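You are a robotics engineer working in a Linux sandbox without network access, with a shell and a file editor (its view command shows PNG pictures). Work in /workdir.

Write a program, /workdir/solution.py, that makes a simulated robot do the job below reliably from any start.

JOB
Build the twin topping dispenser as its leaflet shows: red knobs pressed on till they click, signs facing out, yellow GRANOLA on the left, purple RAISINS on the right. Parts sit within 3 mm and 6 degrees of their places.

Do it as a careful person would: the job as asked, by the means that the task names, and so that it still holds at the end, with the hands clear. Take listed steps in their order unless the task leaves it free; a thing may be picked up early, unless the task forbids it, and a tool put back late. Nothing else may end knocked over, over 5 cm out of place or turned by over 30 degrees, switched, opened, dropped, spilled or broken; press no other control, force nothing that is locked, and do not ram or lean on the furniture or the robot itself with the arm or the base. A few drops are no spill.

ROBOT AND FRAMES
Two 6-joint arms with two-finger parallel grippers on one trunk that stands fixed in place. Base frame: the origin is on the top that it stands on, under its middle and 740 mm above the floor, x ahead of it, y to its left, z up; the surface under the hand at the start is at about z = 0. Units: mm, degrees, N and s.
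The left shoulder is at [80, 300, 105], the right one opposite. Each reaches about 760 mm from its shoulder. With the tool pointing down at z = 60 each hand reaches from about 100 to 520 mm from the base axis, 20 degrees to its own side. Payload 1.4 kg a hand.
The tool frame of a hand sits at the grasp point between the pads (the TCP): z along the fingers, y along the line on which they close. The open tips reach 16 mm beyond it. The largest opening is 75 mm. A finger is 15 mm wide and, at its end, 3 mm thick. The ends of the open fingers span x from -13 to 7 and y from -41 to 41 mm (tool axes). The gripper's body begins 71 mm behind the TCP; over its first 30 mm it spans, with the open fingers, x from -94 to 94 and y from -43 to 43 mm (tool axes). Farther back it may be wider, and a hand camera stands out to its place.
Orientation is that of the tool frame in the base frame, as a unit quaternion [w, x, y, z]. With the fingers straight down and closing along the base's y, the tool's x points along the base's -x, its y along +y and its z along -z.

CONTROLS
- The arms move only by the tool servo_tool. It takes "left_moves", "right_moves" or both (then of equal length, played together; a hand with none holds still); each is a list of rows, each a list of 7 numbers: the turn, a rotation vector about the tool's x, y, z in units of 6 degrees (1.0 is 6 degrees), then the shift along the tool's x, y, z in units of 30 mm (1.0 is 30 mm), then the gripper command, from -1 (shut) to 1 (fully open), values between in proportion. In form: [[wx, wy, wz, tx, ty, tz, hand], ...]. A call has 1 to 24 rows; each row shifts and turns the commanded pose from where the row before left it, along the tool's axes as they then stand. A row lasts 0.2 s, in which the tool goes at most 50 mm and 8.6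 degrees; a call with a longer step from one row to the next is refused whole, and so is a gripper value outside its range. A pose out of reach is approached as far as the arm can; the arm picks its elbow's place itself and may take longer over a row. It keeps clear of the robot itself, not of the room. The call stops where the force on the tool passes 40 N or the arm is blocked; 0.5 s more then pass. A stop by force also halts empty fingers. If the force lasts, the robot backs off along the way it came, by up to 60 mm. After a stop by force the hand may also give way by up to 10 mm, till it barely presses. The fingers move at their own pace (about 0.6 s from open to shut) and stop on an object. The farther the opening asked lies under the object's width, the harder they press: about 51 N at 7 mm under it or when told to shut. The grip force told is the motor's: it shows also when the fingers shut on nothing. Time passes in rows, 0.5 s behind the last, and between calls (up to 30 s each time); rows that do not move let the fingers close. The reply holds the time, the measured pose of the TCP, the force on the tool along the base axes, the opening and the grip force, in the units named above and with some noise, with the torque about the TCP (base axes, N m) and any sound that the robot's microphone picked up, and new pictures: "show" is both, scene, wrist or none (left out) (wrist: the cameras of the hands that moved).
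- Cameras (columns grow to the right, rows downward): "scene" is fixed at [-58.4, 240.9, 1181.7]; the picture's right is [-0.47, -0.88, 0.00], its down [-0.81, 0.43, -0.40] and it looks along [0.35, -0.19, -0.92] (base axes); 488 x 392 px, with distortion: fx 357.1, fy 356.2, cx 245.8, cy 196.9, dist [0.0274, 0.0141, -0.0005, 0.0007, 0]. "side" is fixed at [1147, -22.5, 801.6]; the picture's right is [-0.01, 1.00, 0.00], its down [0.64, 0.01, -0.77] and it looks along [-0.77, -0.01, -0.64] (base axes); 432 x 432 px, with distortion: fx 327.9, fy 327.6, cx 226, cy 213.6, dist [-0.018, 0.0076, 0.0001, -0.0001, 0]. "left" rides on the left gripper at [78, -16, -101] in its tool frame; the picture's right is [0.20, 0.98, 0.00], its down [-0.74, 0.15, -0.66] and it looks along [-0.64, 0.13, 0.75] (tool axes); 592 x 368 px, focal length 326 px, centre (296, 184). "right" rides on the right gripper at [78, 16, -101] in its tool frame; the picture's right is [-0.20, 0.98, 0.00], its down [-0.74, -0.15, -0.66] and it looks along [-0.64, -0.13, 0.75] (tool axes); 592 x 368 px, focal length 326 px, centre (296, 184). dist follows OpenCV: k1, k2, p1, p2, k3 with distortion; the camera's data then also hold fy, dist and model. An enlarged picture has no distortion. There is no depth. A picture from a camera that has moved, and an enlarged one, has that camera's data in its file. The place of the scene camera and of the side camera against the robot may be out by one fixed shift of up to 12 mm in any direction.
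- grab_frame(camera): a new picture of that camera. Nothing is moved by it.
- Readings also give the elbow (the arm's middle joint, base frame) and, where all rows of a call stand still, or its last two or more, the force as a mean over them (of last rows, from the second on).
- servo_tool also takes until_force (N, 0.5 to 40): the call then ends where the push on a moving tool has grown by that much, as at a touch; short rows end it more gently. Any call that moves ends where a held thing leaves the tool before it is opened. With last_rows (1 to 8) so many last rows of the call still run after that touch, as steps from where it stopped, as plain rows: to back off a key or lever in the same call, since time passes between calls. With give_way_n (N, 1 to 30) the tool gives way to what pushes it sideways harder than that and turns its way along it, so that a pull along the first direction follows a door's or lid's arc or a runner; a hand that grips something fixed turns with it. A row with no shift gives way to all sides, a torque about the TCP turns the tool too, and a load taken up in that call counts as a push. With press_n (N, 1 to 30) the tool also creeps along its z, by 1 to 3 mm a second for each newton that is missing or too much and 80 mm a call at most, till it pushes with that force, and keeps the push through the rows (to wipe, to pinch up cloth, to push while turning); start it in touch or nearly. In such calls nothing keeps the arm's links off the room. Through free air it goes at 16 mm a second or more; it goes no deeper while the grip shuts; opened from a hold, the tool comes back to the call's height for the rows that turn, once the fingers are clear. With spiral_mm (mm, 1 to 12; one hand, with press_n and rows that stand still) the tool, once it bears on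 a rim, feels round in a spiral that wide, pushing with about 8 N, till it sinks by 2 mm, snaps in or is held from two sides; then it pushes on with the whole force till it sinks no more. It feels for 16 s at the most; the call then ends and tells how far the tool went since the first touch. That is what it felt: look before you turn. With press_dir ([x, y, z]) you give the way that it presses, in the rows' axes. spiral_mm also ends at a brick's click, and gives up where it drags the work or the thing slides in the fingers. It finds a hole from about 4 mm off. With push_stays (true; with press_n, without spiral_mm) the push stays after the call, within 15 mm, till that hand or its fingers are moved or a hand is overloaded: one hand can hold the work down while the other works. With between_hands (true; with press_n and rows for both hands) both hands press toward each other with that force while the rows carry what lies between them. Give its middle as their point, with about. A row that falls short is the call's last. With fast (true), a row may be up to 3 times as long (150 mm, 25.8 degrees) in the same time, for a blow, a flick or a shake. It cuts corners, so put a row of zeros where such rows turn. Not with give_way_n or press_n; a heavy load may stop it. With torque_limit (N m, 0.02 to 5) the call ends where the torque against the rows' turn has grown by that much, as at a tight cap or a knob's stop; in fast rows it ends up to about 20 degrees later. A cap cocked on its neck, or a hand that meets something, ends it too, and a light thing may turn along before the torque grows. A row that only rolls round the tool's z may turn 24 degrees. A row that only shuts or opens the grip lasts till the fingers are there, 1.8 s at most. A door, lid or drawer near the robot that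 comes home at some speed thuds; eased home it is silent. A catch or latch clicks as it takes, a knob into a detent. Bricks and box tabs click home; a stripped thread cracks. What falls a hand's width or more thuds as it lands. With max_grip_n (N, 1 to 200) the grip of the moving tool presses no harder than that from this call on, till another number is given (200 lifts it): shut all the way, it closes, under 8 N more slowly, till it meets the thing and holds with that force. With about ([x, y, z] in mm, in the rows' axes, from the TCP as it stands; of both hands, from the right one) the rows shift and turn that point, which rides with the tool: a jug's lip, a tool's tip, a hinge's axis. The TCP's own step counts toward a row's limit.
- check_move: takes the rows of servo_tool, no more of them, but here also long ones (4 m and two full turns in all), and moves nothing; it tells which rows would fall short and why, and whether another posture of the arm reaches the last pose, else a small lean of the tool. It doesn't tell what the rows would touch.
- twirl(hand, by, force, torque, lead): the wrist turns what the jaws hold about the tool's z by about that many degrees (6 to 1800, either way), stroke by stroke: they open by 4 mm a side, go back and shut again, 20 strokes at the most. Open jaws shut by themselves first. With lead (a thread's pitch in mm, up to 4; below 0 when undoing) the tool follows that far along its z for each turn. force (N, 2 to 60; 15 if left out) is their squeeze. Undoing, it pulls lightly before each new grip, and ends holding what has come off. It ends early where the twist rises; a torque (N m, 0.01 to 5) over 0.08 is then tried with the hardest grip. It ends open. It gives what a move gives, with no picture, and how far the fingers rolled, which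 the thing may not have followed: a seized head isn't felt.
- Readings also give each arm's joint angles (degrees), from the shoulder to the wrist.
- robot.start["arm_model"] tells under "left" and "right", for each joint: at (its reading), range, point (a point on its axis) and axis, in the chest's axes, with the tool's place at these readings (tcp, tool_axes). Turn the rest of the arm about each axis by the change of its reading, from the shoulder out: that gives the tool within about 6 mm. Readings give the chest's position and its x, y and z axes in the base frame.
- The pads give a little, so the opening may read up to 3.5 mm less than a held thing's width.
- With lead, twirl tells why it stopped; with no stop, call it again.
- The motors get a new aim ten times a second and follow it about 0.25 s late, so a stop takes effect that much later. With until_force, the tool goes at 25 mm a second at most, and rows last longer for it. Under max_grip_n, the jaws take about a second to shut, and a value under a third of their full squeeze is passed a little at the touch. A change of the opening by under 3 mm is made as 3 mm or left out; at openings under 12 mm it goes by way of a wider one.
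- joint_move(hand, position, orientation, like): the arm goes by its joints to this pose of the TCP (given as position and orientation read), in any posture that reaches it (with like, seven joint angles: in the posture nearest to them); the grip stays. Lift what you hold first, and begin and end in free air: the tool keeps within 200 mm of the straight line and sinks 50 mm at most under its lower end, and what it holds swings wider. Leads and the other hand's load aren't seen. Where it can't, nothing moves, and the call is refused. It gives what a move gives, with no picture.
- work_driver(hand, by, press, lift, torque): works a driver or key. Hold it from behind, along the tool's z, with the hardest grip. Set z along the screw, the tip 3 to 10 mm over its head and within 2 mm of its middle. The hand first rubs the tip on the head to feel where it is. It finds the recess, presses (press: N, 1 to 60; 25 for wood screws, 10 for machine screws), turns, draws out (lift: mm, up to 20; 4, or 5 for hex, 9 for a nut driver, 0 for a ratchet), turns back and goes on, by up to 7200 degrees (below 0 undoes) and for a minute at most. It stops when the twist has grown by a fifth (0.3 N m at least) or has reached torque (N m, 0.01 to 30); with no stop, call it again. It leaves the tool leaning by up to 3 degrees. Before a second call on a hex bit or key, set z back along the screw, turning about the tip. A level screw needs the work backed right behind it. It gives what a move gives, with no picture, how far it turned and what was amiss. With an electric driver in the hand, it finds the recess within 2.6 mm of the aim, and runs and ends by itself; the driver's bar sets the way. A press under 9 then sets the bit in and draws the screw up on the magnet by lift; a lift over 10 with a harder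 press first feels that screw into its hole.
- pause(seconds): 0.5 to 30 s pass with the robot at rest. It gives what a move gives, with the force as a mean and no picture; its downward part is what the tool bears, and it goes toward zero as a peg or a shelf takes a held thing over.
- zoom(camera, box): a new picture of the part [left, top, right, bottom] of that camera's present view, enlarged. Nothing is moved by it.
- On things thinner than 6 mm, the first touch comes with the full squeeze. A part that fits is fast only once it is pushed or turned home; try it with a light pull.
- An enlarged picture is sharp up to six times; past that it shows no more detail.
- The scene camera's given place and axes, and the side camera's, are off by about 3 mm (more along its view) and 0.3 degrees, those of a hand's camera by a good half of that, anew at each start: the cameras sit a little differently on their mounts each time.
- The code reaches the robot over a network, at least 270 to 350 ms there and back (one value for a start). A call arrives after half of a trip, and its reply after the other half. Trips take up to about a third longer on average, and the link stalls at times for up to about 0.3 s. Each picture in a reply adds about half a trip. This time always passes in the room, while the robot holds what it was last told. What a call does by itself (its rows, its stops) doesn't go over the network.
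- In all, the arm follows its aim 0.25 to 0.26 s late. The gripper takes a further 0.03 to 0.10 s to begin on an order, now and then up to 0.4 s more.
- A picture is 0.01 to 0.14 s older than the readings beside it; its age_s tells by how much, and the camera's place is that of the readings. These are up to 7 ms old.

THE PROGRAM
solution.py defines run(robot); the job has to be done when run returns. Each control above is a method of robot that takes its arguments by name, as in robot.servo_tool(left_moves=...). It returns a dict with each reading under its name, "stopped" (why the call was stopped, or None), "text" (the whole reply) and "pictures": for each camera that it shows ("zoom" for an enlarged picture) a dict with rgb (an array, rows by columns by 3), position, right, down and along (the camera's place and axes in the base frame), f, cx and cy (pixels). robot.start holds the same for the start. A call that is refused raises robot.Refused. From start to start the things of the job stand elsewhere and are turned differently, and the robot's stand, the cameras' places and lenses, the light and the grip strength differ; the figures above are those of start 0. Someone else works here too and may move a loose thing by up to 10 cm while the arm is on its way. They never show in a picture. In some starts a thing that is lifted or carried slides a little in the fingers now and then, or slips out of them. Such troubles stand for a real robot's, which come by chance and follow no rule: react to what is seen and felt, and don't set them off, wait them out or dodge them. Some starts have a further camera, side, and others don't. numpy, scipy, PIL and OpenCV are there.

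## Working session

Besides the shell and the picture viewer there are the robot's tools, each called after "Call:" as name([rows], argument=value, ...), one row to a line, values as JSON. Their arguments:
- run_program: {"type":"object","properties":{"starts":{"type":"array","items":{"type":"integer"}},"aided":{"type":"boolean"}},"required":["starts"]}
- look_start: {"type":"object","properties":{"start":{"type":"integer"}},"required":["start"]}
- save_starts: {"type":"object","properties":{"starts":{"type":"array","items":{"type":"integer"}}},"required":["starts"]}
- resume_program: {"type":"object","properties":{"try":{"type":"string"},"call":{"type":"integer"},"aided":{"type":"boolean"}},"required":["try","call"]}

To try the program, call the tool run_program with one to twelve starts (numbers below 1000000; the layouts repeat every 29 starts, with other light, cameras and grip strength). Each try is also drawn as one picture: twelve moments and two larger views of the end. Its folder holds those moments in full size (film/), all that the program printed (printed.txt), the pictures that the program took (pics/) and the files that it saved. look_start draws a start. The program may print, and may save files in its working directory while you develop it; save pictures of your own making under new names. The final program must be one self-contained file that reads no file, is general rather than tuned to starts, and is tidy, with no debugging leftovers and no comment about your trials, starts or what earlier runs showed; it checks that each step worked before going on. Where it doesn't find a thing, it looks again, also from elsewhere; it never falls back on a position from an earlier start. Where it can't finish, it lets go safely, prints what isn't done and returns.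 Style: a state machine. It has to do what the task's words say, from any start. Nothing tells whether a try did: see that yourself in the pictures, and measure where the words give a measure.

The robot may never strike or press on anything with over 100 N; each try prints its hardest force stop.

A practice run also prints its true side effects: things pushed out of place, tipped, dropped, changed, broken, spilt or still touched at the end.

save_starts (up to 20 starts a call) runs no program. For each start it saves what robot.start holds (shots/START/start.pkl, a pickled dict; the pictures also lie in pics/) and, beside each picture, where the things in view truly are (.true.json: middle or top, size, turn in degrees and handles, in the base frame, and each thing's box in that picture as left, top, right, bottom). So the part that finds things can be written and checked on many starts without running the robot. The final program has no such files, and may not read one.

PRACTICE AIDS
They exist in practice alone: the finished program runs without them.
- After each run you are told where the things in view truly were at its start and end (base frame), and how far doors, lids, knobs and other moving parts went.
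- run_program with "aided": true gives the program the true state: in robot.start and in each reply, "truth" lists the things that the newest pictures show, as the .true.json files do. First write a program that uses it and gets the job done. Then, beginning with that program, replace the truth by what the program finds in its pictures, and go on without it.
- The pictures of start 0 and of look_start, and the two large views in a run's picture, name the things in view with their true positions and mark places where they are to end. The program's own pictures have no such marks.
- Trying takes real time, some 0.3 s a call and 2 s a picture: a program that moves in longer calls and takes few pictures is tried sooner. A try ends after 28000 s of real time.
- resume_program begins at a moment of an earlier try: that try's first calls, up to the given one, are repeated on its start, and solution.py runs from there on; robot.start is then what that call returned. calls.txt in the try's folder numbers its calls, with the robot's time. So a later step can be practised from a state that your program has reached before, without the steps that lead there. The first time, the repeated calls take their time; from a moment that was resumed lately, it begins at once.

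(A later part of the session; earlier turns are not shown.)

```bash
cd /workdir; cat src/g_kinds.py; grep -n "def plan_push" -A28 src/h_plan.py; grep -n -i "pan\b" src/c_models.py
```

```text
# ---------------------------------------------------------------- how each kind of part is held and put in

PAD = np.array([-2.0, 0.0, 8.0])


def pinch(point, axis, width, cost=0.0, depth=PAD[2]):
    """Holds (tool pose in the part, width, cost) that close along an axis on a point, from all around that axis."""
    axis = unit(axis)
    first = unit(cross(axis, X if abs(axis[2]) > 0.9 else Z))
    frame = axes_pose(point, first, axis, cross(first, axis))
    return [(frame @ flip @ lean @ shift(-PAD[0], 0, -depth), width, cost) for flip in turns(Z, 2) for lean in turns(Y, 40)]


def pushes(point, lowest, cost):
    """Holds in which the fingertips, a little apart, stand before a point to push it along y."""
    finger = FINGER_BALLS + (0, NARROWEST / 2, 0, 0)
    holds = []
    for lean, side, roll in itertools.product(range(0, 61, 15), range(-60, 61, 20), turns(Z, 8)):
        tool = turn(X, 180 + lean) @ turn(Y, side) @ roll
        x, y, z, r = carry(tool, np.vstack([finger, finger * (1, -1, 1, 1)])).T
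        rise = lowest - (z - r).min()
        first = np.argmax(np.where(z + rise - r < 2 * point[2] - lowest, y + r, -np.inf))
        holds.append((moved(tool, (point[0] - x[first], point[1] - 1 - y[first] - r[first], rise)), 0.0, cost))
    return holds


def shallow(point, axis, width, face, cost):
    """Holds that close along an axis on a flat thing and reach almost through to its far face, at point."""
    holds = []
    for tool, _, _ in pinch(point, axis, width):
        tips = carry(tool, FINGER_BALLS * (1, 0, 1, 1))
        first = tips[np.argmin(tips[:, :3] @ face - tips[:, 3])]
        holds += [(moved(tool, point + first[3] * face - first[:3]), width, cost)] * int(tool[:3, 2] @ face < -0.75)
    return holds


def downward(heights, drops=(0,)):
    """Ways straight down, one for each height at which the part may be let go."""
    return [[(0, 0, h) for h in (*heights, drop)] for drop in drops]


SIGNS, BASES = ("granola", "raisins"), ("housing", "hopper")
HALF_TURN = turn(Z, 180)
LOOKALIKES = {"stand": [HALF_TURN], "pan": [HALF_TURN], "housing": [turn(Z, 90)], "wheel": [HALF_TURN],
              "hopper": list(turns(Z, 4)[1:])}
UPSIDE_DOWN = {"housing": [hinged((0, 0, 20), axis, 180) for axis in (X, unit(X + Y))]}

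PLAY = {"pan": (2.2, 7, 4), "chute": (1.5, 1.5, 5), "housing": (2, 2, 4), "wheel": (1.8, 1.4, 4), "knob": (1.3, 4, 1.3),
        "hopper": (2, 2, 4), "granola": (1.3, 2, 4), "raisins": (1.3, 2, 4), "cover": (2.4, 2.4, 4)}
THRUST = np.array([0, 1, -0.55])
FALLS = {"pan": [(182.9, 0)], "chute": [(180, 0), (76.2, 0)], "housing": [(180, 0), (90, 0), (0, 90)], "wheel": [(-58, 0)],
         "knob": [(61, 0), (180, 0)], "hopper": [(180, 0), (-90, 0), (0, 90), (0, -90), (96, 0)],
         "granola": [(90, 0), (-90, 0)], "raisins": [(90, 0), (-90, 0)], "cover": [(151, 0), (180, 0)]}
SPINS = {"chute": Z, "knob": Z, "wheel": Y}
WEIGHTS = {"hopper": 1.3, "granola": 0.1, "raisins": 0.1}
CLARITY = {"hopper": 0.64, "leaflet": 0.8}
LEANS = {"pan": hinged((0, 52, 0), X, -1.8), **dict.fromkeys(SIGNS, hinged((0, 2, 0), X, 4))}
MISFITS = {"pan": [shift(0, -4, 0), shift(0, -9, 0), shift(0, 3, 0) @ hinged((0, -52, 0), X, 4.4),
                   shift(3.5, 0, 0) @ hinged((-37, 0, 0), Y, -4.3), shift(-3.5, 0, 0) @ hinged((37, 0, 0), Y, 4.3)],
           "wheel": [shift(0, 0, 4), shift(0, 0, 9), turn(Y, 20), turn(Y, 40)],
           **dict.fromkeys(SIGNS, [shift(0, 0, 12), shift(0, 0, 25)])}


class Kind:
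    """Each way lists offsets from the seat: those where the part is lined up, one just inside the base part,
    and the one where it is let go."""

    def __init__(self, name, shape, symmetry=None, holds=(), seat=None, base=None, ways=()):
        self.name, self.shape, self.seat, self.base = name, shape, seat, base
        self.symmetry = np.eye(4)[None] if symmetry is None else symmetry
        self.looks = [np.eye(4)] + LOOKALIKES.get(name, [])
        self.misfits = [np.eye(4)] + MISFITS.get(name, [shift(0, 0, 4), shift(0, 0, 9)])
        self.weight, self.lean, self.clarity = WEIGHTS.get(name, 0.5), LEANS.get(name, np.eye(4)), CLARITY.get(name, 1)
        self.ways = np.array(ways, float)
        rests = [turn(X, a) @ turn(Y, b) for a, b in [(0, 0), *FALLS.get(name, [])]]
        self.rests = [moved(R, -Z * apply(R, shape.hull)[:, 2].min()) for R in rests]
        self.perches = self.rests[:2 if name == "knob" else 1]
        self.delivered = moved(self.rests[0], 4 * Z * (name in SIGNS))
        twins = {min(map(tuple, (self.symmetry @ hold[0] + 1e-4).round(1).reshape(-1, 16))): hold for hold in holds}
        self.holds = list(twins.values())
        self.play, self.spin = np.array(PLAY.get(name, (1, 1, 1))), SPINS.get(name, np.zeros(3))
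        self.pushes = [] if name != "pan" else pushes((0, shape.lower[1], 14), 8, 0) \
            + [h for x in (-28, 28) for h in pushes((x, -54.4, 14), 8, 4)]
        self.lead = shape.skin[shape.skin[:, 2] < 26]

    def period(self, rest):
        """The turn on the table after which the thing looks the same again."""
        return 360 / np.isclose((rest @ self.symmetry @ inv(rest))[:, 2, 2], 1).sum()

    def twin(self, pose, like):
        """Of the poses that look the same as this one, the one nearest to like."""
        twins = pose @ self.symmetry
        best = twins[np.argmax((twins[:, :3, :3] * like[:3, :3]).sum((1, 2)))]
        return best @ turn(self.spin * rotvec(inv(best) @ like))


def make_kinds():
    quarters = turns(Z, 4)[:, :3, :3]
    pan = pinch((0, -65.5, 16), X, 27.2, 0, 10) + pinch((0, 53.2, 13), Y, 2.4, 1, 10) \
        + [h for x in (-38.8, 38.8) for y in (0, -37) for h in pinch((x, y, 14), X, 2.4, 1 - y / 37, 10)] \
        + [h for x in (-24, 24) for h in pinch((x, -53.2, 13), Y, 2.4, 2, 10)]
    housing = pinch((0, 0, 28), X, 58) + pinch((0, 0, 22), Y, 58, 1) + pinch((27.5, 0, 33), X, 3, 4) \
        + [h for x in (-15, 15) for h in pinch((x, 27.5, 34), Y, 3, 6, 10)]
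    wheel = pinch((0, 0, 17), X, 24.6) + pinch((9.25, 0, 16), Y, 44, 2, 10) + pinch((0, -41, 0), X, 10, 1.5)
    hopper = [h for R in quarters for y in (-27, 0, 27) for h in pinch(R @ (46.75, y, 94), R @ X, 2.5, abs(y) / 15)]
    sign = pinch((0, 0, 33), Y, 4, 0.5, 11) + pinch((0, 0, 32), X, 50, 0, 11) \
        + [h for side in (1, -1) for h in shallow(np.array([0, -1.4 * side, 29]), X, 50, side * Y, 3)]
    cover = [h for a in range(0, 90, 18) for h in pinch((0, 0, 23), turn(Z, a)[:3, 0], 23.4, 0, 9)]
    along_wall = [[(0, -11, 42), (0, -0.2, 29), (0, -0.2, 20.5), (0, 0.6, drop)] for drop in (14, 17, 20)]
    signs = [Kind(name, sign_shape(tint), None, sign, shift(0, -50.7, 195), "hopper", along_wall)
             for name, tint in zip(SIGNS, ("yellow", "purple"))]
    under_shelf = [[(x, y, z), (0, short, z), (0, short, 10), (0, short, drop), (0, end, drop)]
                   for x, y in ((0, -87), (-120, -25), (120, -25)) for z in (18, 40)
                   for short, end, drop in ((-8, 1.5, 0.7), (-20, -17, 1.5))]
    kinds = [
        Kind("stand", stand_shape()), Kind("rack", rack_shape(), turns(Z, 2)), Kind("leaflet", leaflet_shape()),
        Kind("pan", pan_shape(), None, pan, shift(0, -18.7, 9.8), None, under_shelf),
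        Kind("chute", chute_shape(), turns(Z, 24), pinch((0, 0, 33), X, 57) + pinch((0, 0, 17), X, 43.4, 2), shift(0, 0, 57.4), None,
             downward((62, 31, 23), (0, 8, 12, 16))),
        Kind("housing", housing_shape(), turns(Z, 2), housing, shift(0, 0, 95.4), None, downward((32, 16, 6), (0, 3))),
        Kind("wheel", wheel_shape(), turns(Y, 6), wheel, shift(0, 0, 127.6), "housing", downward((44, 19.5, 7), (0, 3))),
        Kind("knob", knob_shape(), turns(Z, 24), pinch((0, 0, 22), X, 40.8) + pinch((0, 0, 22), X, 40.8, 5, 12),
             shift(0, -38.5, 127.6) @ ALONG_Y, "wheel", [[(0, -y, 0) for y in (32, 18, 9, 4)]]),
        Kind("hopper", hopper_shape(), None, hopper, shift(0, 0, 127.6), "housing", downward((34, 11.5, 2))),
        *signs,
        Kind("cover", cover_shape(), turns(Z, 4), cover, shift(0, 0, 226.6), "hopper", downward((24, 10, 3), (0, 2)))]
    return {kind.name: kind for kind in kinds}


STOCK = {"leaflet": 1, "stand": 1, "pan": 2, "wheel": 2, "knob": 2, "granola": 1, "raisins": 1, "rack": 1, "housing": 2,
         "cover": 2, "chute": 2, "hopper": 2}
STEPS = (("pan", "pan"), ("chute", "chute"), ("housing", "housing"), ("wheel", "wheel"), ("knob", "knob"),
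         ("hopper", "hopper"), SIGNS, ("cover", "cover"))


class Thing(Node):
    """A thing that lies on the table, rides in a hand, or sits at a station of the stand."""

    def __init__(self, kind, pose):
        super().__init__(pose, shape=kind.shape)
        self.kind, self.station, self.relays, self.looks, self.votes = kind, None, 0, kind.looks, 0
        self.handled = self.fell = self.tumbled = self.unread = self.proven = self.passed = self.stuck = False

    def lie_at(self, pose):
        self.ride_on(None, pose)
        self.tumbled, self.unread = pose[2, 2] < 0.9, self.kind.name in SIGNS
        self.looks, self.votes = self.kind.looks + UPSIDE_DOWN.get(self.kind.name, []) * self.fell, 0

    def ride_on(self, parent, pose):
        self.parent = parent
        self.pose = pose

    @property
    def carried(self):
        return self.parent is not None and not isinstance(self.parent, Thing)

    @property
    def middle(self):
        return apply(self.pose, self.shape.middle)
388:def plan_push(bench, thing, station, short):
389-    """The move in which a hand pushes a pan home."""
390-    holds, start = thing.kind.pushes, -short - 6
391-    way = np.array([(0, start, 20), (0, start, 0), (0, start / 2, 0), (0, 0, 0)])
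392-    site = Site(bench, thing, holds, station=station, ways=way[None])
393-    return Move(site.cost.min(), None, site, *np.unravel_index(site.cost.argmin(), site.cost.shape), holds)
394-
395-
396-def attitudes_down():
397-    return np.array([around @ turn(Y, 180 - lean) @ roll for lean in range(5, 78, 12)
398-                     for around in turns(Z, 18) for roll in turns(Z, 12)])
399-
400-
401-def plan_drop(bench, arm):
402-    """A tool pose in which the load, however it hangs, is as upright as may be and just above a free spot."""
403-    load, attitudes = arm.load, attitudes_down()
404-    hang = attitudes @ load.local
405-    bottom = carry(hang, skin_balls(load.shape))[..., 2].min(1)
406-    hand = carry(attitudes, arm.hand_balls(arm.gap + 12))
407-    lowest = np.minimum((hand[..., 2] - hand[..., 3]).min(1) - 2, bottom)
408-    middles = hang[:, :2, :3] @ load.shape.middle + hang[:, :2, 3]
409-    tools = np.concatenate([moved(attitudes, np.c_[spot - middles, 2 - lowest]) for spot in bench.free_spots(load)])
410-    cost = np.resize(0.3 * (bottom - lowest) - 10 * hang[:, 2, 2], len(tools))
411-    q = arm.solve(np.stack([tools, moved(tools, STAND_OFF * Z)], 1))
412-    order = np.argsort(cost)
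413-    order = order[leeway(q[order]).min(1) > 5][:300]
414-    order = order[bench.room(arm, q[order, 1]) > 12]
415-    if not len(order):
416-        raise Setback(f"there is no place for the {load.kind.name}")
```

```bash
cd /workdir; grep -n "def pan_shape" -B2 -A22 src/c_models.py; grep -n "def stand_shape" -A32 src/c_models.py; . tools/fn.sh; L 041_start80 540 710 | cut -c1-200 | grep -v " look[0-9]" | tail -60; grep -n "PRINT pan" runs/04[01]_*/log.txt runs/03[78]_*/log.txt | cut -c1-150
```

```text
31-
32-
33:def pan_shape():
34-    s, stretch = Shape("green"), (33.1, 47.6)
35-    s.box((-37.5, 37.5), (-52, 52), (0.1, 2.3), edges=False)
36-    s.ring([(4.9, 1), (6.4, 1), (6.9, 2.1), (6.9, 14.8), (6.3, 15.7), (5.4, 15.7), (4.9, 14.8)], 8, stretch)
37-    s.lathe([(0, 0), (5, 0), (6, 0.27), (6.73, 1), (7, 2), (7, 14.8), (6.84, 15.4), (6.4, 15.84), (5.8, 16), (5.2, 15.84),
38-             (4.76, 15.4), (4.6, 14.8), (4.6, 2.7), (0, 2.4)], None, 16, stretch)
39-    s.box((-13.6, 13.6), (-70.3, -54.4), (6, 21.5))
40-    return s.finish()
41-
42-
43-def chute_shape():
44-    s = Shape("dark")
45-    s.lathe([(18.5, 0), (21.7, 0), (21.7, 27.6), (28.5, 27.6), (28.5, 38), (25.2, 38), (18.5, 27.5), (18.5, 0)])
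46-    s.ring([(19.3, 0), (21.6, 0), (21.6, 27.6), (19.3, 27.6)])
47-    s.ring([(19.3, 27.6), (28.4, 27.6), (28.4, 38), (26.2, 38)])
48-    return s.finish()
49-
50-
51-def housing_shape():
52-    s = Shape("white")
53-    for half in turns(Z, 2):
54-        s.box((26, 29), (-29, 29), (0, 40), at=half)
55-        s.box((-5.5, 5.5), (26, 29), (0, 27.2), at=half)
18:def stand_shape():
19-    s = Shape("dark")
20-    s.box((-130, 130), (-78, 78), (0, 9))
21-    s.box((-130, 130), (52, 60), (9, 77))
22-    s.box((-130, 130), (-36, 60), (77, 85))
23-    for x in STATIONS:
24-        at = shift(x, 0, 0)
25-        s.lathe([(24, 85), (23.15, 85), (23.15, 77)], at)
26-        s.box((-36, 36), (36, 50), (9, 17.3), at=at)
27-        for side in BOTH_SIDES:
28-            s.piece(prism([(41.7, 50), (46.7, 50), (46.7, -62), (45.7, -62), (41.7, -50.5)], 2, (9, 15)), at @ side)
29-        corner_plates(s, 85, 108, 104.8, at=at)
30-    return s.finish()
31-
32-
33-def pan_shape():
34-    s, stretch = Shape("green"), (33.1, 47.6)
35-    s.box((-37.5, 37.5), (-52, 52), (0.1, 2.3), edges=False)
36-    s.ring([(4.9, 1), (6.4, 1), (6.9, 2.1), (6.9, 14.8), (6.3, 15.7), (5.4, 15.7), (4.9, 14.8)], 8, stretch)
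37-    s.lathe([(0, 0), (5, 0), (6, 0.27), (6.73, 1), (7, 2), (7, 14.8), (6.84, 15.4), (6.4, 15.84), (5.8, 16), (5.2, 15.84),
38-             (4.76, 15.4), (4.6, 14.8), (4.6, 2.7), (0, 2.4)], None, 16, stretch)
39-    s.box((-13.6, 13.6), (-70.3, -54.4), (6, 21.5))
40-    return s.finish()
41-
42-
43-def chute_shape():
44-    s = Shape("dark")
45-    s.lathe([(18.5, 0), (21.7, 0), (21.7, 27.6), (28.5, 27.6), (28.5, 38), (25.2, 38), (18.5, 27.5), (18.5, 0)])
46-    s.ring([(19.3, 0), (21.6, 0), (21.6, 27.6), (19.3, 27.6)])
47-    s.ring([(19.3, 27.6), (28.4, 27.6), (28.4, 38), (26.2, 38)])
48-    return s.finish()
49-
50-
 542.4 c287 == inspect pan left st 1 cost 1.2 w 29 [120.0 -25.0 40.0] [0.0 1.5 0.7] cpu 118
 542.4 c290 proof pan 324/0.55
 542.4 c290 PRINT pan 1: [-0.1 0.0 -1.1 1.1 -0.2 -0.1] TRUE [-0.5 -1.2 0.5] yaw 0 tilt 0
 542.4 c290 == choose cpu 118
 542.4 c292 == approach chute left st 1 cost 1.7 w 57 [ 0.0 0.0 62.0] [ 0.0 0.0 16.0] cpu 120
 556.3 c298 == grasp chute left st 1 cost 1.7 w 57 [ 0.0 0.0 62.0] [ 0.0 0.0 16.0] cpu 121
 563.6 c302 == carry chute left st 1 cost 1.7 w 57 [ 0.0 0.0 62.0] [ 0.0 0.0 16.0] cpu 121
 574.1 c308 == line_up chute left st 1 cost 1.7 w 57 [ 0.0 0.0 62.0] [ 0.0 0.0 16.0] cpu 122
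 575.2 c311 miss [ 0.0 0.0 62.0] 1.12 [ 0.2 -0.3 0.0 1.7 1.2 0.5] Terr [-0.6 0.8 0.1] tilt 1/0 yaw -18/1
 575.2 c311 == line_up chute left st 1 cost 1.7 w 57 [ 0.0 0.0 62.0] [ 0.0 0.0 16.0] cpu 122
 581.0 c316 miss [ 0.0 0.0 31.0] 0.90 [ 0.4 -0.6 -0.0 1.3 0.6 0.3] Terr [-0.2 0.4 -0.7] tilt 0/0 yaw -17/0
 583.5 c319 miss [ 0.0 0.0 31.0] 0.65 [ 0.3 -0.2 -0.0 0.2 1.0 0.0] Terr [-0.1 -0.2 -0.4] tilt 0/0 yaw -17/0
 586.1 c322 miss [ 0.0 0.0 31.0] 0.37 [-0.2 -0.0 0.0 -0.3 -0.6 -0.1] Terr [-0.7 0.2 -0.3] tilt 0/0 yaw -17/0
 586.1 c322 == insert chute left st 1 cost 1.7 w 57 [ 0.0 0.0 62.0] [ 0.0 0.0 16.0] cpu 123
 590.5 c324 == release chute left st 1 cost 1.7 w 57 [ 0.0 0.0 62.0] [ 0.0 0.0 16.0] cpu 123
 594.0 c326 == inspect chute left st 1 cost 1.7 w 57 [ 0.0 0.0 62.0] [ 0.0 0.0 16.0] cpu 123
 594.0 c328 proof chu 138/0.66
 594.0 c328 PRINT chute 1: [ 0.1 0.1 -0.0 0.7 0.4 -0.3] TRUE [ 1. -0.8 -0.4] yaw -32 tilt 0
 594.0 c328 == choose cpu 123
 601.4 c331 == approach chute left st 0 cost 1.7 w 57 [ 0.0 0.0 62.0] [ 0.0 0.0 16.0] cpu 124
 609.6 c336 == grasp chute left st 0 cost 1.7 w 57 [ 0.0 0.0 62.0] [ 0.0 0.0 16.0] cpu 124
 619.1 c342 == carry chute left st 0 cost 1.7 w 57 [ 0.0 0.0 62.0] [ 0.0 0.0 16.0] cpu 124
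 627.6 c347 == line_up chute left st 0 cost 2.7 w 57 [ 0.0 0.0 62.0] [ 0.0 0.0 16.0] cpu 125
 628.8 c349 miss [ 0.0 0.0 62.0] 0.87 [ 0.2 -0.3 -0.0 1.3 -0.3 0.1] Terr [-0.3 1.9 0.5] tilt 1/0 yaw 41/0
 628.8 c349 == line_up chute left st 0 cost 2.7 w 57 [ 0.0 0.0 62.0] [ 0.0 0.0 16.0] cpu 125
 631.6 c351 miss [ 0.0 0.0 31.0] 1.11 [ 0.1 -0.5 0.0 1.7 -1.1 0.1] Terr [-0.6 1.7 0.5] tilt 1/0 yaw 40/0
 633.5 c353 miss [ 0.0 0.0 31.0] 0.49 [ 0.1 -0.4 0.0 0.7 -0.2 -0.0] Terr [-0.7 1.7 0.6] tilt 1/0 yaw 40/0
 633.5 c353 == insert chute left st 0 cost 2.7 w 57 [ 0.0 0.0 62.0] [ 0.0 0.0 16.0] cpu 125
 638.3 c356 == release chute left st 0 cost 2.7 w 57 [ 0.0 0.0 62.0] [ 0.0 0.0 16.0] cpu 125
 641.3 c358 == inspect chute left st 0 cost 2.7 w 57 [ 0.0 0.0 62.0] [ 0.0 0.0 16.0] cpu 126
 641.3 c359 proof chu 72/0.61
 641.3 c359 PRINT chute 0: [-0.1 0.1 0.0 1.1 -0.3 -0.1] TRUE [ 1. -0.1 -0.4] yaw 20 tilt 0
 641.3 c359 == choose cpu 126
 648.5 c362 == approach housing right st 0 cost 0.2 w 58 [ 0.0 0.0 32.0] [0.0 0.0 0.0] cpu 127
 657.9 c368 == grasp housing right st 0 cost 0.2 w 58 [ 0.0 0.0 32.0] [0.0 0.0 0.0] cpu 127
 665.4 c372 == carry housing right st 0 cost 0.2 w 59 [ 0.0 0.0 32.0] [0.0 0.0 0.0] cpu 127
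 681.7 c380 == line_up housing right st 0 cost 0.2 w 59 [ 0.0 0.0 32.0] [0.0 0.0 0.0] cpu 128
 682.9 c384 miss [ 0.0 0.0 32.0] 0.90 [ 0.7 0.3 0.5 -1.6 1.6 0.1] Terr [-0.6 -0.8 -0.5] tilt 1/0 yaw -0/0
 682.9 c384 == line_up housing right st 0 cost 0.2 w 59 [ 0.0 0.0 32.0] [0.0 0.0 0.0] cpu 128
 688.8 c390 miss [ 0.0 0.0 16.0] 0.27 [ 0.0 -0.4 0.0 0.3 0.1 0.9] Terr [-0.2 -0.7 -0.3] tilt 0/0 yaw 0/0
 688.8 c390 == insert housing right st 0 cost 0.2 w 59 [ 0.0 0.0 32.0] [0.0 0.0 0.0] cpu 129
 695.4 c393 == release housing right st 0 cost 0.2 w 59 [ 0.0 0.0 32.0] [0.0 0.0 0.0] cpu 129
 698.9 c395 == inspect housing right st 0 cost 0.2 w 59 [ 0.0 0.0 32.0] [0.0 0.0 0.0] cpu 129
 698.9 c398 proof hou 411/0.63
 698.9 c398 PRINT housing 0: [ 0.1 0.1 -0.0 -0.2 0.8 -0.3] TRUE [-0. 0.8 -0.4] yaw 0 tilt 0
 698.9 c398 == choose cpu 130
 698.9 c399 == shove pan right st 0 cost 2.7 w 0 [ 0.0 -6.9 20.0] [0.0 0.0 0.0] cpu 130
runs/040_start62/log.txt:157: 262.2 c122 PRINT pan 1: [ 0.1  0.1  0.2  0.5 -1.5 -0.2] TRUE [ 1.1 -0.8  0.4] yaw 0 tilt 0
runs/040_start62/log.txt:236: 369.9 c192 PRINT pan 0: [ 0.3  0.3  0.6 -0.9 -0.8  0.7] TRUE [-0.2 -1.1  0.4] yaw 1 tilt 0
runs/040_start65/log.txt:120: 202.9 c90 PRINT pan 0: [-0.2 -0.2 -0.2  0.7 -0.0 -0.5] TRUE [-0.7  0.5  0.4] yaw 0 tilt 0
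runs/040_start65/log.txt:194: 305.8 c162 PRINT pan 1: [ 0.1  0.0  1.2 -0.9 -0.3 -0.2] TRUE [-0.8 -0.5  0.4] yaw 0 tilt 0
runs/040_start67/log.txt:214: 368.4 c182 PRINT pan 0: [ 0.4 -0.2 -0.3  0.1  0.0 -0.8] TRUE [ 0.3 -0.9  0.4] yaw -1 tilt 0
runs/040_start67/log.txt:336: 615.7 c288 PRINT pan 1: [ 0.1 -0.0  0.7  0.5  0.2 -0.3] TRUE [ 1.5 -0.9  0.4] yaw 0 tilt 0
runs/040_start72/log.txt:151: 248.7 c130 PRINT pan 1: [-0.1  0.2  1.1 -1.6  0.5 -0.5] TRUE [-0.3  0.1  0.5] yaw 0 tilt 0
runs/040_start72/log.txt:221: 331.3 c193 PRINT pan 0: [ 0.2 -0.2 -0.0  1.0 -0.1 -0.2] TRUE [0.5 0.  0.5] yaw 0 tilt 0
runs/040_start72/log.txt:522: 743.0 c478 PRINT pan 1: [-0.1  1.4 -0.1 -1.3  0.3 -0.2] TRUE [-0.3  0.1  0.5] yaw 0 tilt 0
runs/040_start74/log.txt:141: 232.5 c111 PRINT pan 0: [ 0.2  0.0  0.1 -0.2  0.4  0.7] TRUE [1.  0.1 0.4] yaw 0 tilt 0
runs/040_start74/log.txt:276: 534.9 c258 PRINT pan 1: [-0.1 -0.3 -0.1  1.4 -0.5  0.3] TRUE [ 1.3 -0.1  0.4] yaw 0 tilt 0
runs/040_start77/log.txt:117: 190.5 c92 PRINT pan 1: [ -0.2   0.0   0.4  -0.6 -18.7   0.6] TRUE [ -1.  -17.4   0.4] yaw 1 tilt 0
runs/040_start77/log.txt:135: 216.5 c109 PRINT pan 1: [-0.0 -0.1  0.3  0.4 -1.0 -0.3] TRUE [-0.  -0.4  0.4] yaw 0 tilt 0
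runs/040_start77/log.txt:180: 288.1 c154 PRINT pan 0: [ -0.3   0.3   0.9  -1.2 -18.2   0.3] TRUE [ -1.  -17.4   0.4] yaw 1 tilt 0
runs/040_start77/log.txt:199: 326.8 c172 PRINT pan 0: [ 0.0 -0.2 -1.3  0.8 -1.6 -0.2] TRUE [-0.  -0.4  0.4] yaw -1 tilt 0
runs/040_start81/log.txt:156: 247.7 c129 PRINT pan 0: [ 0.4 -0.4 -0.4 -0.7  0.6  0.2] TRUE [-0.  -0.4  0.4] yaw 0 tilt 0
runs/040_start81/log.txt:210: 334.5 c182 PRINT pan 1: [  1.7   1.7   0.4  -0.4 -15.4   1.2] TRUE [ -0.  -15.4   0.4] yaw 0 tilt 0
runs/040_start81/log.txt:229: 368.6 c199 PRINT pan 1: [ 0.5  0.1 -0.7 -1.0  0.3  0.9] TRUE [-1.  -0.4  0.4] yaw 0 tilt 0
runs/040_start86/log.txt:162: 280.9 c139 PRINT pan 0: [  0.4   0.5   0.5  -1.0 -17.4  -0.2] TRUE [ -0.3 -16.5   0.5] yaw 1 tilt 0
runs/040_start86/log.txt:183: 310.6 c158 PRINT pan 0: [ 0.0  0.2  0.6 -1.0  0.6  0.2] TRUE [-0.6  0.5  0.5] yaw 0 tilt 0
runs/040_start86/log.txt:311: 544.3 c288 PRINT pan 1: [ 0.4 -0.2 -0.4 -0.1  0.2 -0.1] TRUE [-0.5 -0.2  0.5] yaw 0 tilt 0
runs/041_start61/log.txt:152: 224.4 c121 PRINT pan 1: [  0.5   1.0  -0.3  -0.4 -17.0  -0.2] TRUE [ -0.2 -17.9   0.5] yaw 1 tilt 0
runs/041_start61/log.txt:169: 242.8 c136 PRINT pan 1: [ 0.3  0.6  0.4  0.1  0.4 -0.6] TRUE [ 0.7 -0.9  0.5] yaw 1 tilt 0
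runs/041_start61/log.txt:274: 404.5 c233 PRINT pan 0: [ 0.0  0.2  0.2 -0.1 -0.7  0.3] TRUE [ 0.5 -1.   0.5] yaw 0 tilt 0
runs/041_start64/log.txt:125: 203.1 c103 PRINT pan 1: [ -0.1   0.3  -0.1  -0.2 -17.6  -0.5] TRUE [  0.3 -17.6   0.4] yaw 0 tilt 0
runs/041_start64/log.txt:144: 227.4 c121 PRINT pan 1: [-0.1  0.2 -1.5  0.3 -1.2 -0.6] TRUE [ 0.2 -1.3  0.4] yaw -1 tilt 0
runs/041_start64/log.txt:227: 342.9 c196 PRINT pan 0: [ 0.1 -0.0  0.4 -0.2 -0.0 -0.3] TRUE [ 0.3 -0.4  0.4] yaw 0 tilt 0
runs/041_start71/log.txt:130: 226.1 c112 PRINT pan 1: [-0.2 -0.9  0.3 -1.3 -0.7 -0.3] TRUE [-0.9 -0.7  0.4] yaw 0 tilt 0
runs/041_start71/log.txt:177: 300.7 c157 PRINT pan 0: [ 0.1 -0.1 -0.3  0.3 -0.3 -0.7] TRUE [ 0.  -0.1  0.4] yaw 0 tilt 0
runs/041_start75/log.txt:183: 296.3 c144 PRINT pan 0: [-0.0 -4.8 -1.0  2.7 -0.2  2.1] TRUE [ 2.8 -0.9  3.4] yaw 0 tilt 4
runs/041_start75/log.txt:227: 350.0 c187 PRINT pan 0: [ 0.2  0.0 -0.0  0.6  0.7 -0.6] TRUE [1.7 0.1 0.4] yaw 0 tilt 0
runs/041_start75/log.txt:303: 448.0 c255 PRINT pan 1: [ -0.9  -0.0   0.4   1.6 -15.2  -0.4] TRUE [  2.1 -14.7   0.4] yaw 1 tilt 0
runs/041_start75/log.txt:325: 477.1 c275 PRINT pan 1: [ 0.7 -0.1  1.3  0.4  0.3 -0.4] TRUE [1.9 1.3 0.4] yaw 0 tilt 0
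runs/041_start80/log.txt:155: 252.4 c127 PRINT pan 0: [ 0.5  1.7 -0.7 -1.3 -0.8  1.6] TRUE [-2.5 -0.6  3.5] yaw 1 tilt 4
runs/041_start80/log.txt:332: 542.4 c290 PRINT pan 1: [-0.1  0.0 -1.1  1.1 -0.2 -0.1] TRUE [-0.5 -1.2  0.5] yaw 0 tilt 0
runs/041_start80/log.txt:486: 733.3 c424 PRINT pan 0: [ 0.4  4.0 -0.5 -2.4 -0.1  2.7] TRUE [-2.6  0.4  3.5] yaw 0 tilt 4
runs/041_start94/log.txt:145: 218.6 c113 PRINT pan 0: [ 0.5 -0.2  0.1 -1.0 -0.2 -0.2] TRUE [-0.7  0.5  0.4] yaw 0 tilt 0
runs/041_start94/log.txt:197: 307.7 c162 PRINT pan 1: [ 0.5  0.4  0.4  0.0  0.2 -0.1] TRUE [ 0.2 -0.7  0.4] yaw -1 tilt 0
runs/041_start96/log.txt:157: 273.2 c131 PRINT pan 0: [ 0.4 -5.5 -1.5  3.4 -0.2  2.5] TRUE [1.3 0.2 3.4] yaw 0 tilt 4
runs/041_start96/log.txt:249: 410.4 c229 PRINT pan 0: [ 0.4 -0.4 -1.7  0.8 -0.0 -0.2] TRUE [-0.7  0.1  0.4] yaw 0 tilt 0
runs/041_start96/log.txt:329: 533.9 c305 PRINT pan 1: [-0.3 -0.3  0.0  0.2 -1.4 -0.2] TRUE [ 0.5 -0.9  0.4] yaw 0 tilt 0
runs/041_start97/log.txt:119: 199.7 c97 PRINT pan 0: [0.7 0.1 0.2 0.1 1.3 0.1] TRUE [ 0.5 -0.   0.5] yaw 0 tilt 0
runs/041_start97/log.txt:196: 337.6 c174 PRINT pan 1: [ 0.2  0.3  0.4  0.1  1.4 -0.7] TRUE [ 0.4 -0.1  0.5] yaw 0 tilt 0
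runs/037_start39/log.txt:120: 219.1 c98 PRINT pan 1: [ 0.4 -3.6 -0.3  2.4 -0.7  3.0] TRUE [ 2.6 -0.6  3.5] yaw -1 tilt 4
runs/037_start39/log.txt:153: 256.4 c127 PRINT pan 1: [ 0.3  0.5  1.0 -0.6  1.2 -0.5] TRUE [ 0.4 -0.1  0.5] yaw 0 tilt 0
runs/037_start39/log.txt:250: 382.3 c222 PRINT pan 0: [ 0.6  0.5 -0.2  1.4  0.0 -0.4] TRUE [1.5 0.2 0.5] yaw 0 tilt 0
runs/037_start40/log.txt:120: 187.4 c95 PRINT pan 1: [ 0.2  0.1  0.2 -0.6  0.2 -0.3] TRUE [-0.6  1.   0.5] yaw 0 tilt 0
runs/037_start40/log.txt:206: 300.3 c178 PRINT pan 0: [ 0.4  0.1 -0.3 -1.0 -0.0  0.3] TRUE [-0.7  0.1  0.5] yaw 1 tilt 0
runs/037_start42/log.txt:122: 196.9 c106 PRINT pan 1: [ 0.3 -0.3 -1.0  0.2 -0.0 -0.0] TRUE [ 0.1 -0.7  0.4] yaw -1 tilt 0
runs/037_start42/log.txt:202: 334.4 c183 PRINT pan 0: [ 0.3  0.4  1.0  0.8 -0.0 -0.2] TRUE [ 1.  -0.1  0.4] yaw 0 tilt 0
runs/037_start42/log.txt:928:1344.8 c886 PRINT pan 0: [ 0.7  0.3  1.9 -1.1  0.9  1.3] TRUE [ 1.  -0.1  0.4] yaw 0 tilt 0
runs/037_start45/log.txt:138: 232.9 c112 PRINT pan 0: [ 0.3 -0.4 -0.3  0.5 -0.1  0.7] TRUE [2.  0.  0.4] yaw 0 tilt 0
runs/037_start45/log.txt:228: 382.1 c198 PRINT pan 1: [ 0.1 -0.2 -0.1  0.4 -0.7  0.5] TRUE [ 1.3 -0.1  0.4] yaw 0 tilt 0
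runs/037_start45/log.txt:1097:1609.7 c1014 PRINT pan 0: [-0.3 -0.8 -0.4  2.3 -0.6  0.6] TRUE [2.  0.  0.4] yaw 0 tilt 0
runs/037_start47/log.txt:110: 181.6 c87 PRINT pan 0: [ 0.3 -0.1  0.2  0.8  1.2 -0.3] TRUE [ 1.  -0.1  0.4] yaw 0 tilt 0
runs/037_start47/log.txt:222: 329.8 c195 PRINT pan 1: [ 1.1  1.9  0.9 -1.4  0.5 -0.1] TRUE [0.1 0.3 0.4] yaw 1 tilt 0
runs/037_start48/log.txt:136: 254.8 c121 PRINT pan 1: [ -0.2  -0.1   0.4  -0.9 -17.7  -0.3] TRUE [ -0.  -17.4   0.4] yaw 0 tilt 0
runs/037_start48/log.txt:154: 284.0 c138 PRINT pan 1: [-0.2  0.0 -1.0  0.5 -0.8 -0.7] TRUE [-0.  -0.4  0.4] yaw -1 tilt 0
runs/037_start48/log.txt:212: 372.1 c193 PRINT pan 0: [ -0.0  -0.0   0.5  -0.6 -17.1  -0.2] TRUE [ -0.  -16.4   0.4] yaw 0 tilt 0
runs/037_start48/log.txt:228: 387.7 c207 PRINT pan 0: [-0.0  0.1  1.2 -0.9 -1.2  0.0] TRUE [-0.  -0.4  0.4] yaw 1 tilt 0
runs/037_start50/log.txt:164: 297.9 c146 PRINT pan 1: [-0.2 -0.1  0.5  1.0 -0.4 -0.4] TRUE [ 1.  -0.4  0.4] yaw 1 tilt 0
runs/037_start50/log.txt:246: 421.0 c224 PRINT pan 0: [ 0.1 -0.0 -0.9  1.4  0.2 -0.3] TRUE [-0.  -0.4  0.4] yaw 0 tilt 0
runs/037_start50/log.txt:1014:1406.9 c972 PRINT pan 1: [ 8.3 -0.1  0.4  0.6  0.9  7.4] TRUE [ 1.  -0.4  0.4] yaw 1 tilt 0
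runs/037_start50/log.txt:1170:1620.5 c1136 PRINT pan 1: [ 0.0 -0.0  1.5  0.2 -0.7 -0.6] TRUE [ 1.  -1.4  0.4] yaw 2 tilt 0
runs/037_start60/log.txt:140: 233.9 c121 PRINT pan 0: [ 0.0 -0.2 -0.5 -0.5 -0.3 -0.1] TRUE [-0.3 -0.1  0.4] yaw 0 tilt 0
runs/037_start60/log.txt:190: 305.5 c170 PRINT pan 1: [ -0.3   0.2  -0.4  -0.3 -16.2  -0.1] TRUE [  0.2 -16.9   0.4] yaw -1 tilt 0
runs/037_start60/log.txt:210: 327.0 c186 PRINT pan 1: [-0.3 -0.0  0.7 -0.6 -0.5 -0.6] TRUE [-0.9 -1.9  0.4] yaw 1 tilt 0
runs/038_start30/log.txt:200: 333.5 c212 PRINT pan 1: [ 0.0  0.3  0.6 -1.5 -0.6  0.4] TRUE [-1.1  0.9  0.5] yaw 0 tilt 0
runs/038_start30/log.txt:274: 453.0 c287 PRINT pan 0: [ 4.7 -0.4  0.1 -0.8  1.7  4.1] TRUE [-1.2  1.3  4.5] yaw 1 tilt 4
runs/038_start30/log.txt:308: 488.9 c318 PRINT pan 0: [ 0.2  0.1  0.2 -0.6  0.5 -0.4] TRUE [-0.1 -0.7  0.5] yaw 1 tilt 0
runs/038_start31/log.txt:144: 246.9 c122 PRINT pan 0: [ 0.3 -0.9 -0.0 -0.2 -0.2  0.1] TRUE [-0.3 -0.1  0.4] yaw 0 tilt 0
runs/038_start31/log.txt:231: 377.6 c207 PRINT pan 1: [ -0.1  -0.2  -1.1   0.7 -17.9  -0.4] TRUE [  0.3 -18.9   0.4] yaw -1 tilt 0
runs/038_start31/log.txt:252: 411.9 c224 PRINT pan 1: [ 0.6 -0.4  0.8  0.1 -0.8 -1.3] TRUE [ 0.2 -2.8  0.4] yaw 1 tilt 0
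runs/038_start31/log.txt:1072:1596.8 c1025 PRINT pan 1: [ 0.4 -0.3  0.6  0.9 -2.7  0.7] TRUE [ 0.2 -2.8  0.4] yaw 1 tilt 0
runs/038_start31/log.txt:1108:1660.7 c1058 PRINT pan 1: [-0.2 -0.1  0.3  0.9 -1.3  0.6] TRUE [ 0.1 -0.8  0.4] yaw 0 tilt 0
runs/038_start52/log.txt:137: 232.3 c112 PRINT pan 0: [ 0.1  0.4 -0.1 -1.6  0.6 -0.2] TRUE [-0.  -0.4  0.4] yaw 0 tilt 0
runs/038_start52/log.txt:200: 351.4 c174 PRINT pan 1: [ 4.2  0.6 -0.1 -1.4  2.2  4.3] TRUE [-1.   0.6  4.4] yaw 0 tilt 4
runs/038_start52/log.txt:240: 406.9 c210 PRINT pan 1: [ 0.1 -0.1 -0.4  0.2  0.2 -0.5] TRUE [-0.  -0.4  0.4] yaw 0 tilt 0
runs/038_start53/log.txt:117: 184.8 c93 PRINT pan 1: [ 0.6 -0.3 -0.0 -0.3  0.8 -0.3] TRUE [-1.3 -0.6  0.4] yaw 0 tilt 0
runs/038_start53/log.txt:170: 258.2 c144 PRINT pan 0: [ 0.3  0.5  1.2 -1.4 -0.0 -0.2] TRUE [-0.3 -0.3  0.4] yaw 0 tilt 0
runs/038_start55/log.txt:114: 209.6 c102 PRINT pan 0: [ 0.2  1.3 -0.1 -0.6 -0.7  0.6] TRUE [-0.5 -0.2  0.5] yaw 0 tilt 0
runs/038_start55/log.txt:195: 361.6 c193 PRINT pan 1: [ 0.0 -0.0 -0.1 -0.3 -0.3  0.7] TRUE [ 0.5 -0.5  0.5] yaw 0 tilt 0
runs/038_start56/log.txt:175: 330.6 c153 PRINT pan 1: [ 0.2  0.1  0.4 -0.7 -0.7 -0.1] TRUE [-0.  -0.4  0.4] yaw 0 tilt 0
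runs/038_start56/log.txt:254: 452.4 c229 PRINT pan 0: [ 0.4 -0.0  0.9 -1.7  0.4  0.1] TRUE [-1.  -0.4  0.4] yaw 0 tilt 0
runs/038_start57/log.txt:153: 289.7 c131 PRINT pan 1: [ 0.5 -0.3 -0.0 -0.9 -0.5  0.5] TRUE [-1.5 -0.3  0.5] yaw 0 tilt 0
runs/038_start68/log.txt:114: 198.8 c89 PRINT pan 1: [-0.4  0.1  0.2 -1.0  0.1 -0.3] TRUE [-0.5 -0.3  0.5] yaw 0 tilt 0
runs/038_start68/log.txt:198: 355.0 c175 PRINT pan 0: [ 0.4 -0.2 -0.0  0.6 -0.1  0.1] TRUE [1.5 0.2 0.5] yaw 0 tilt 0
```

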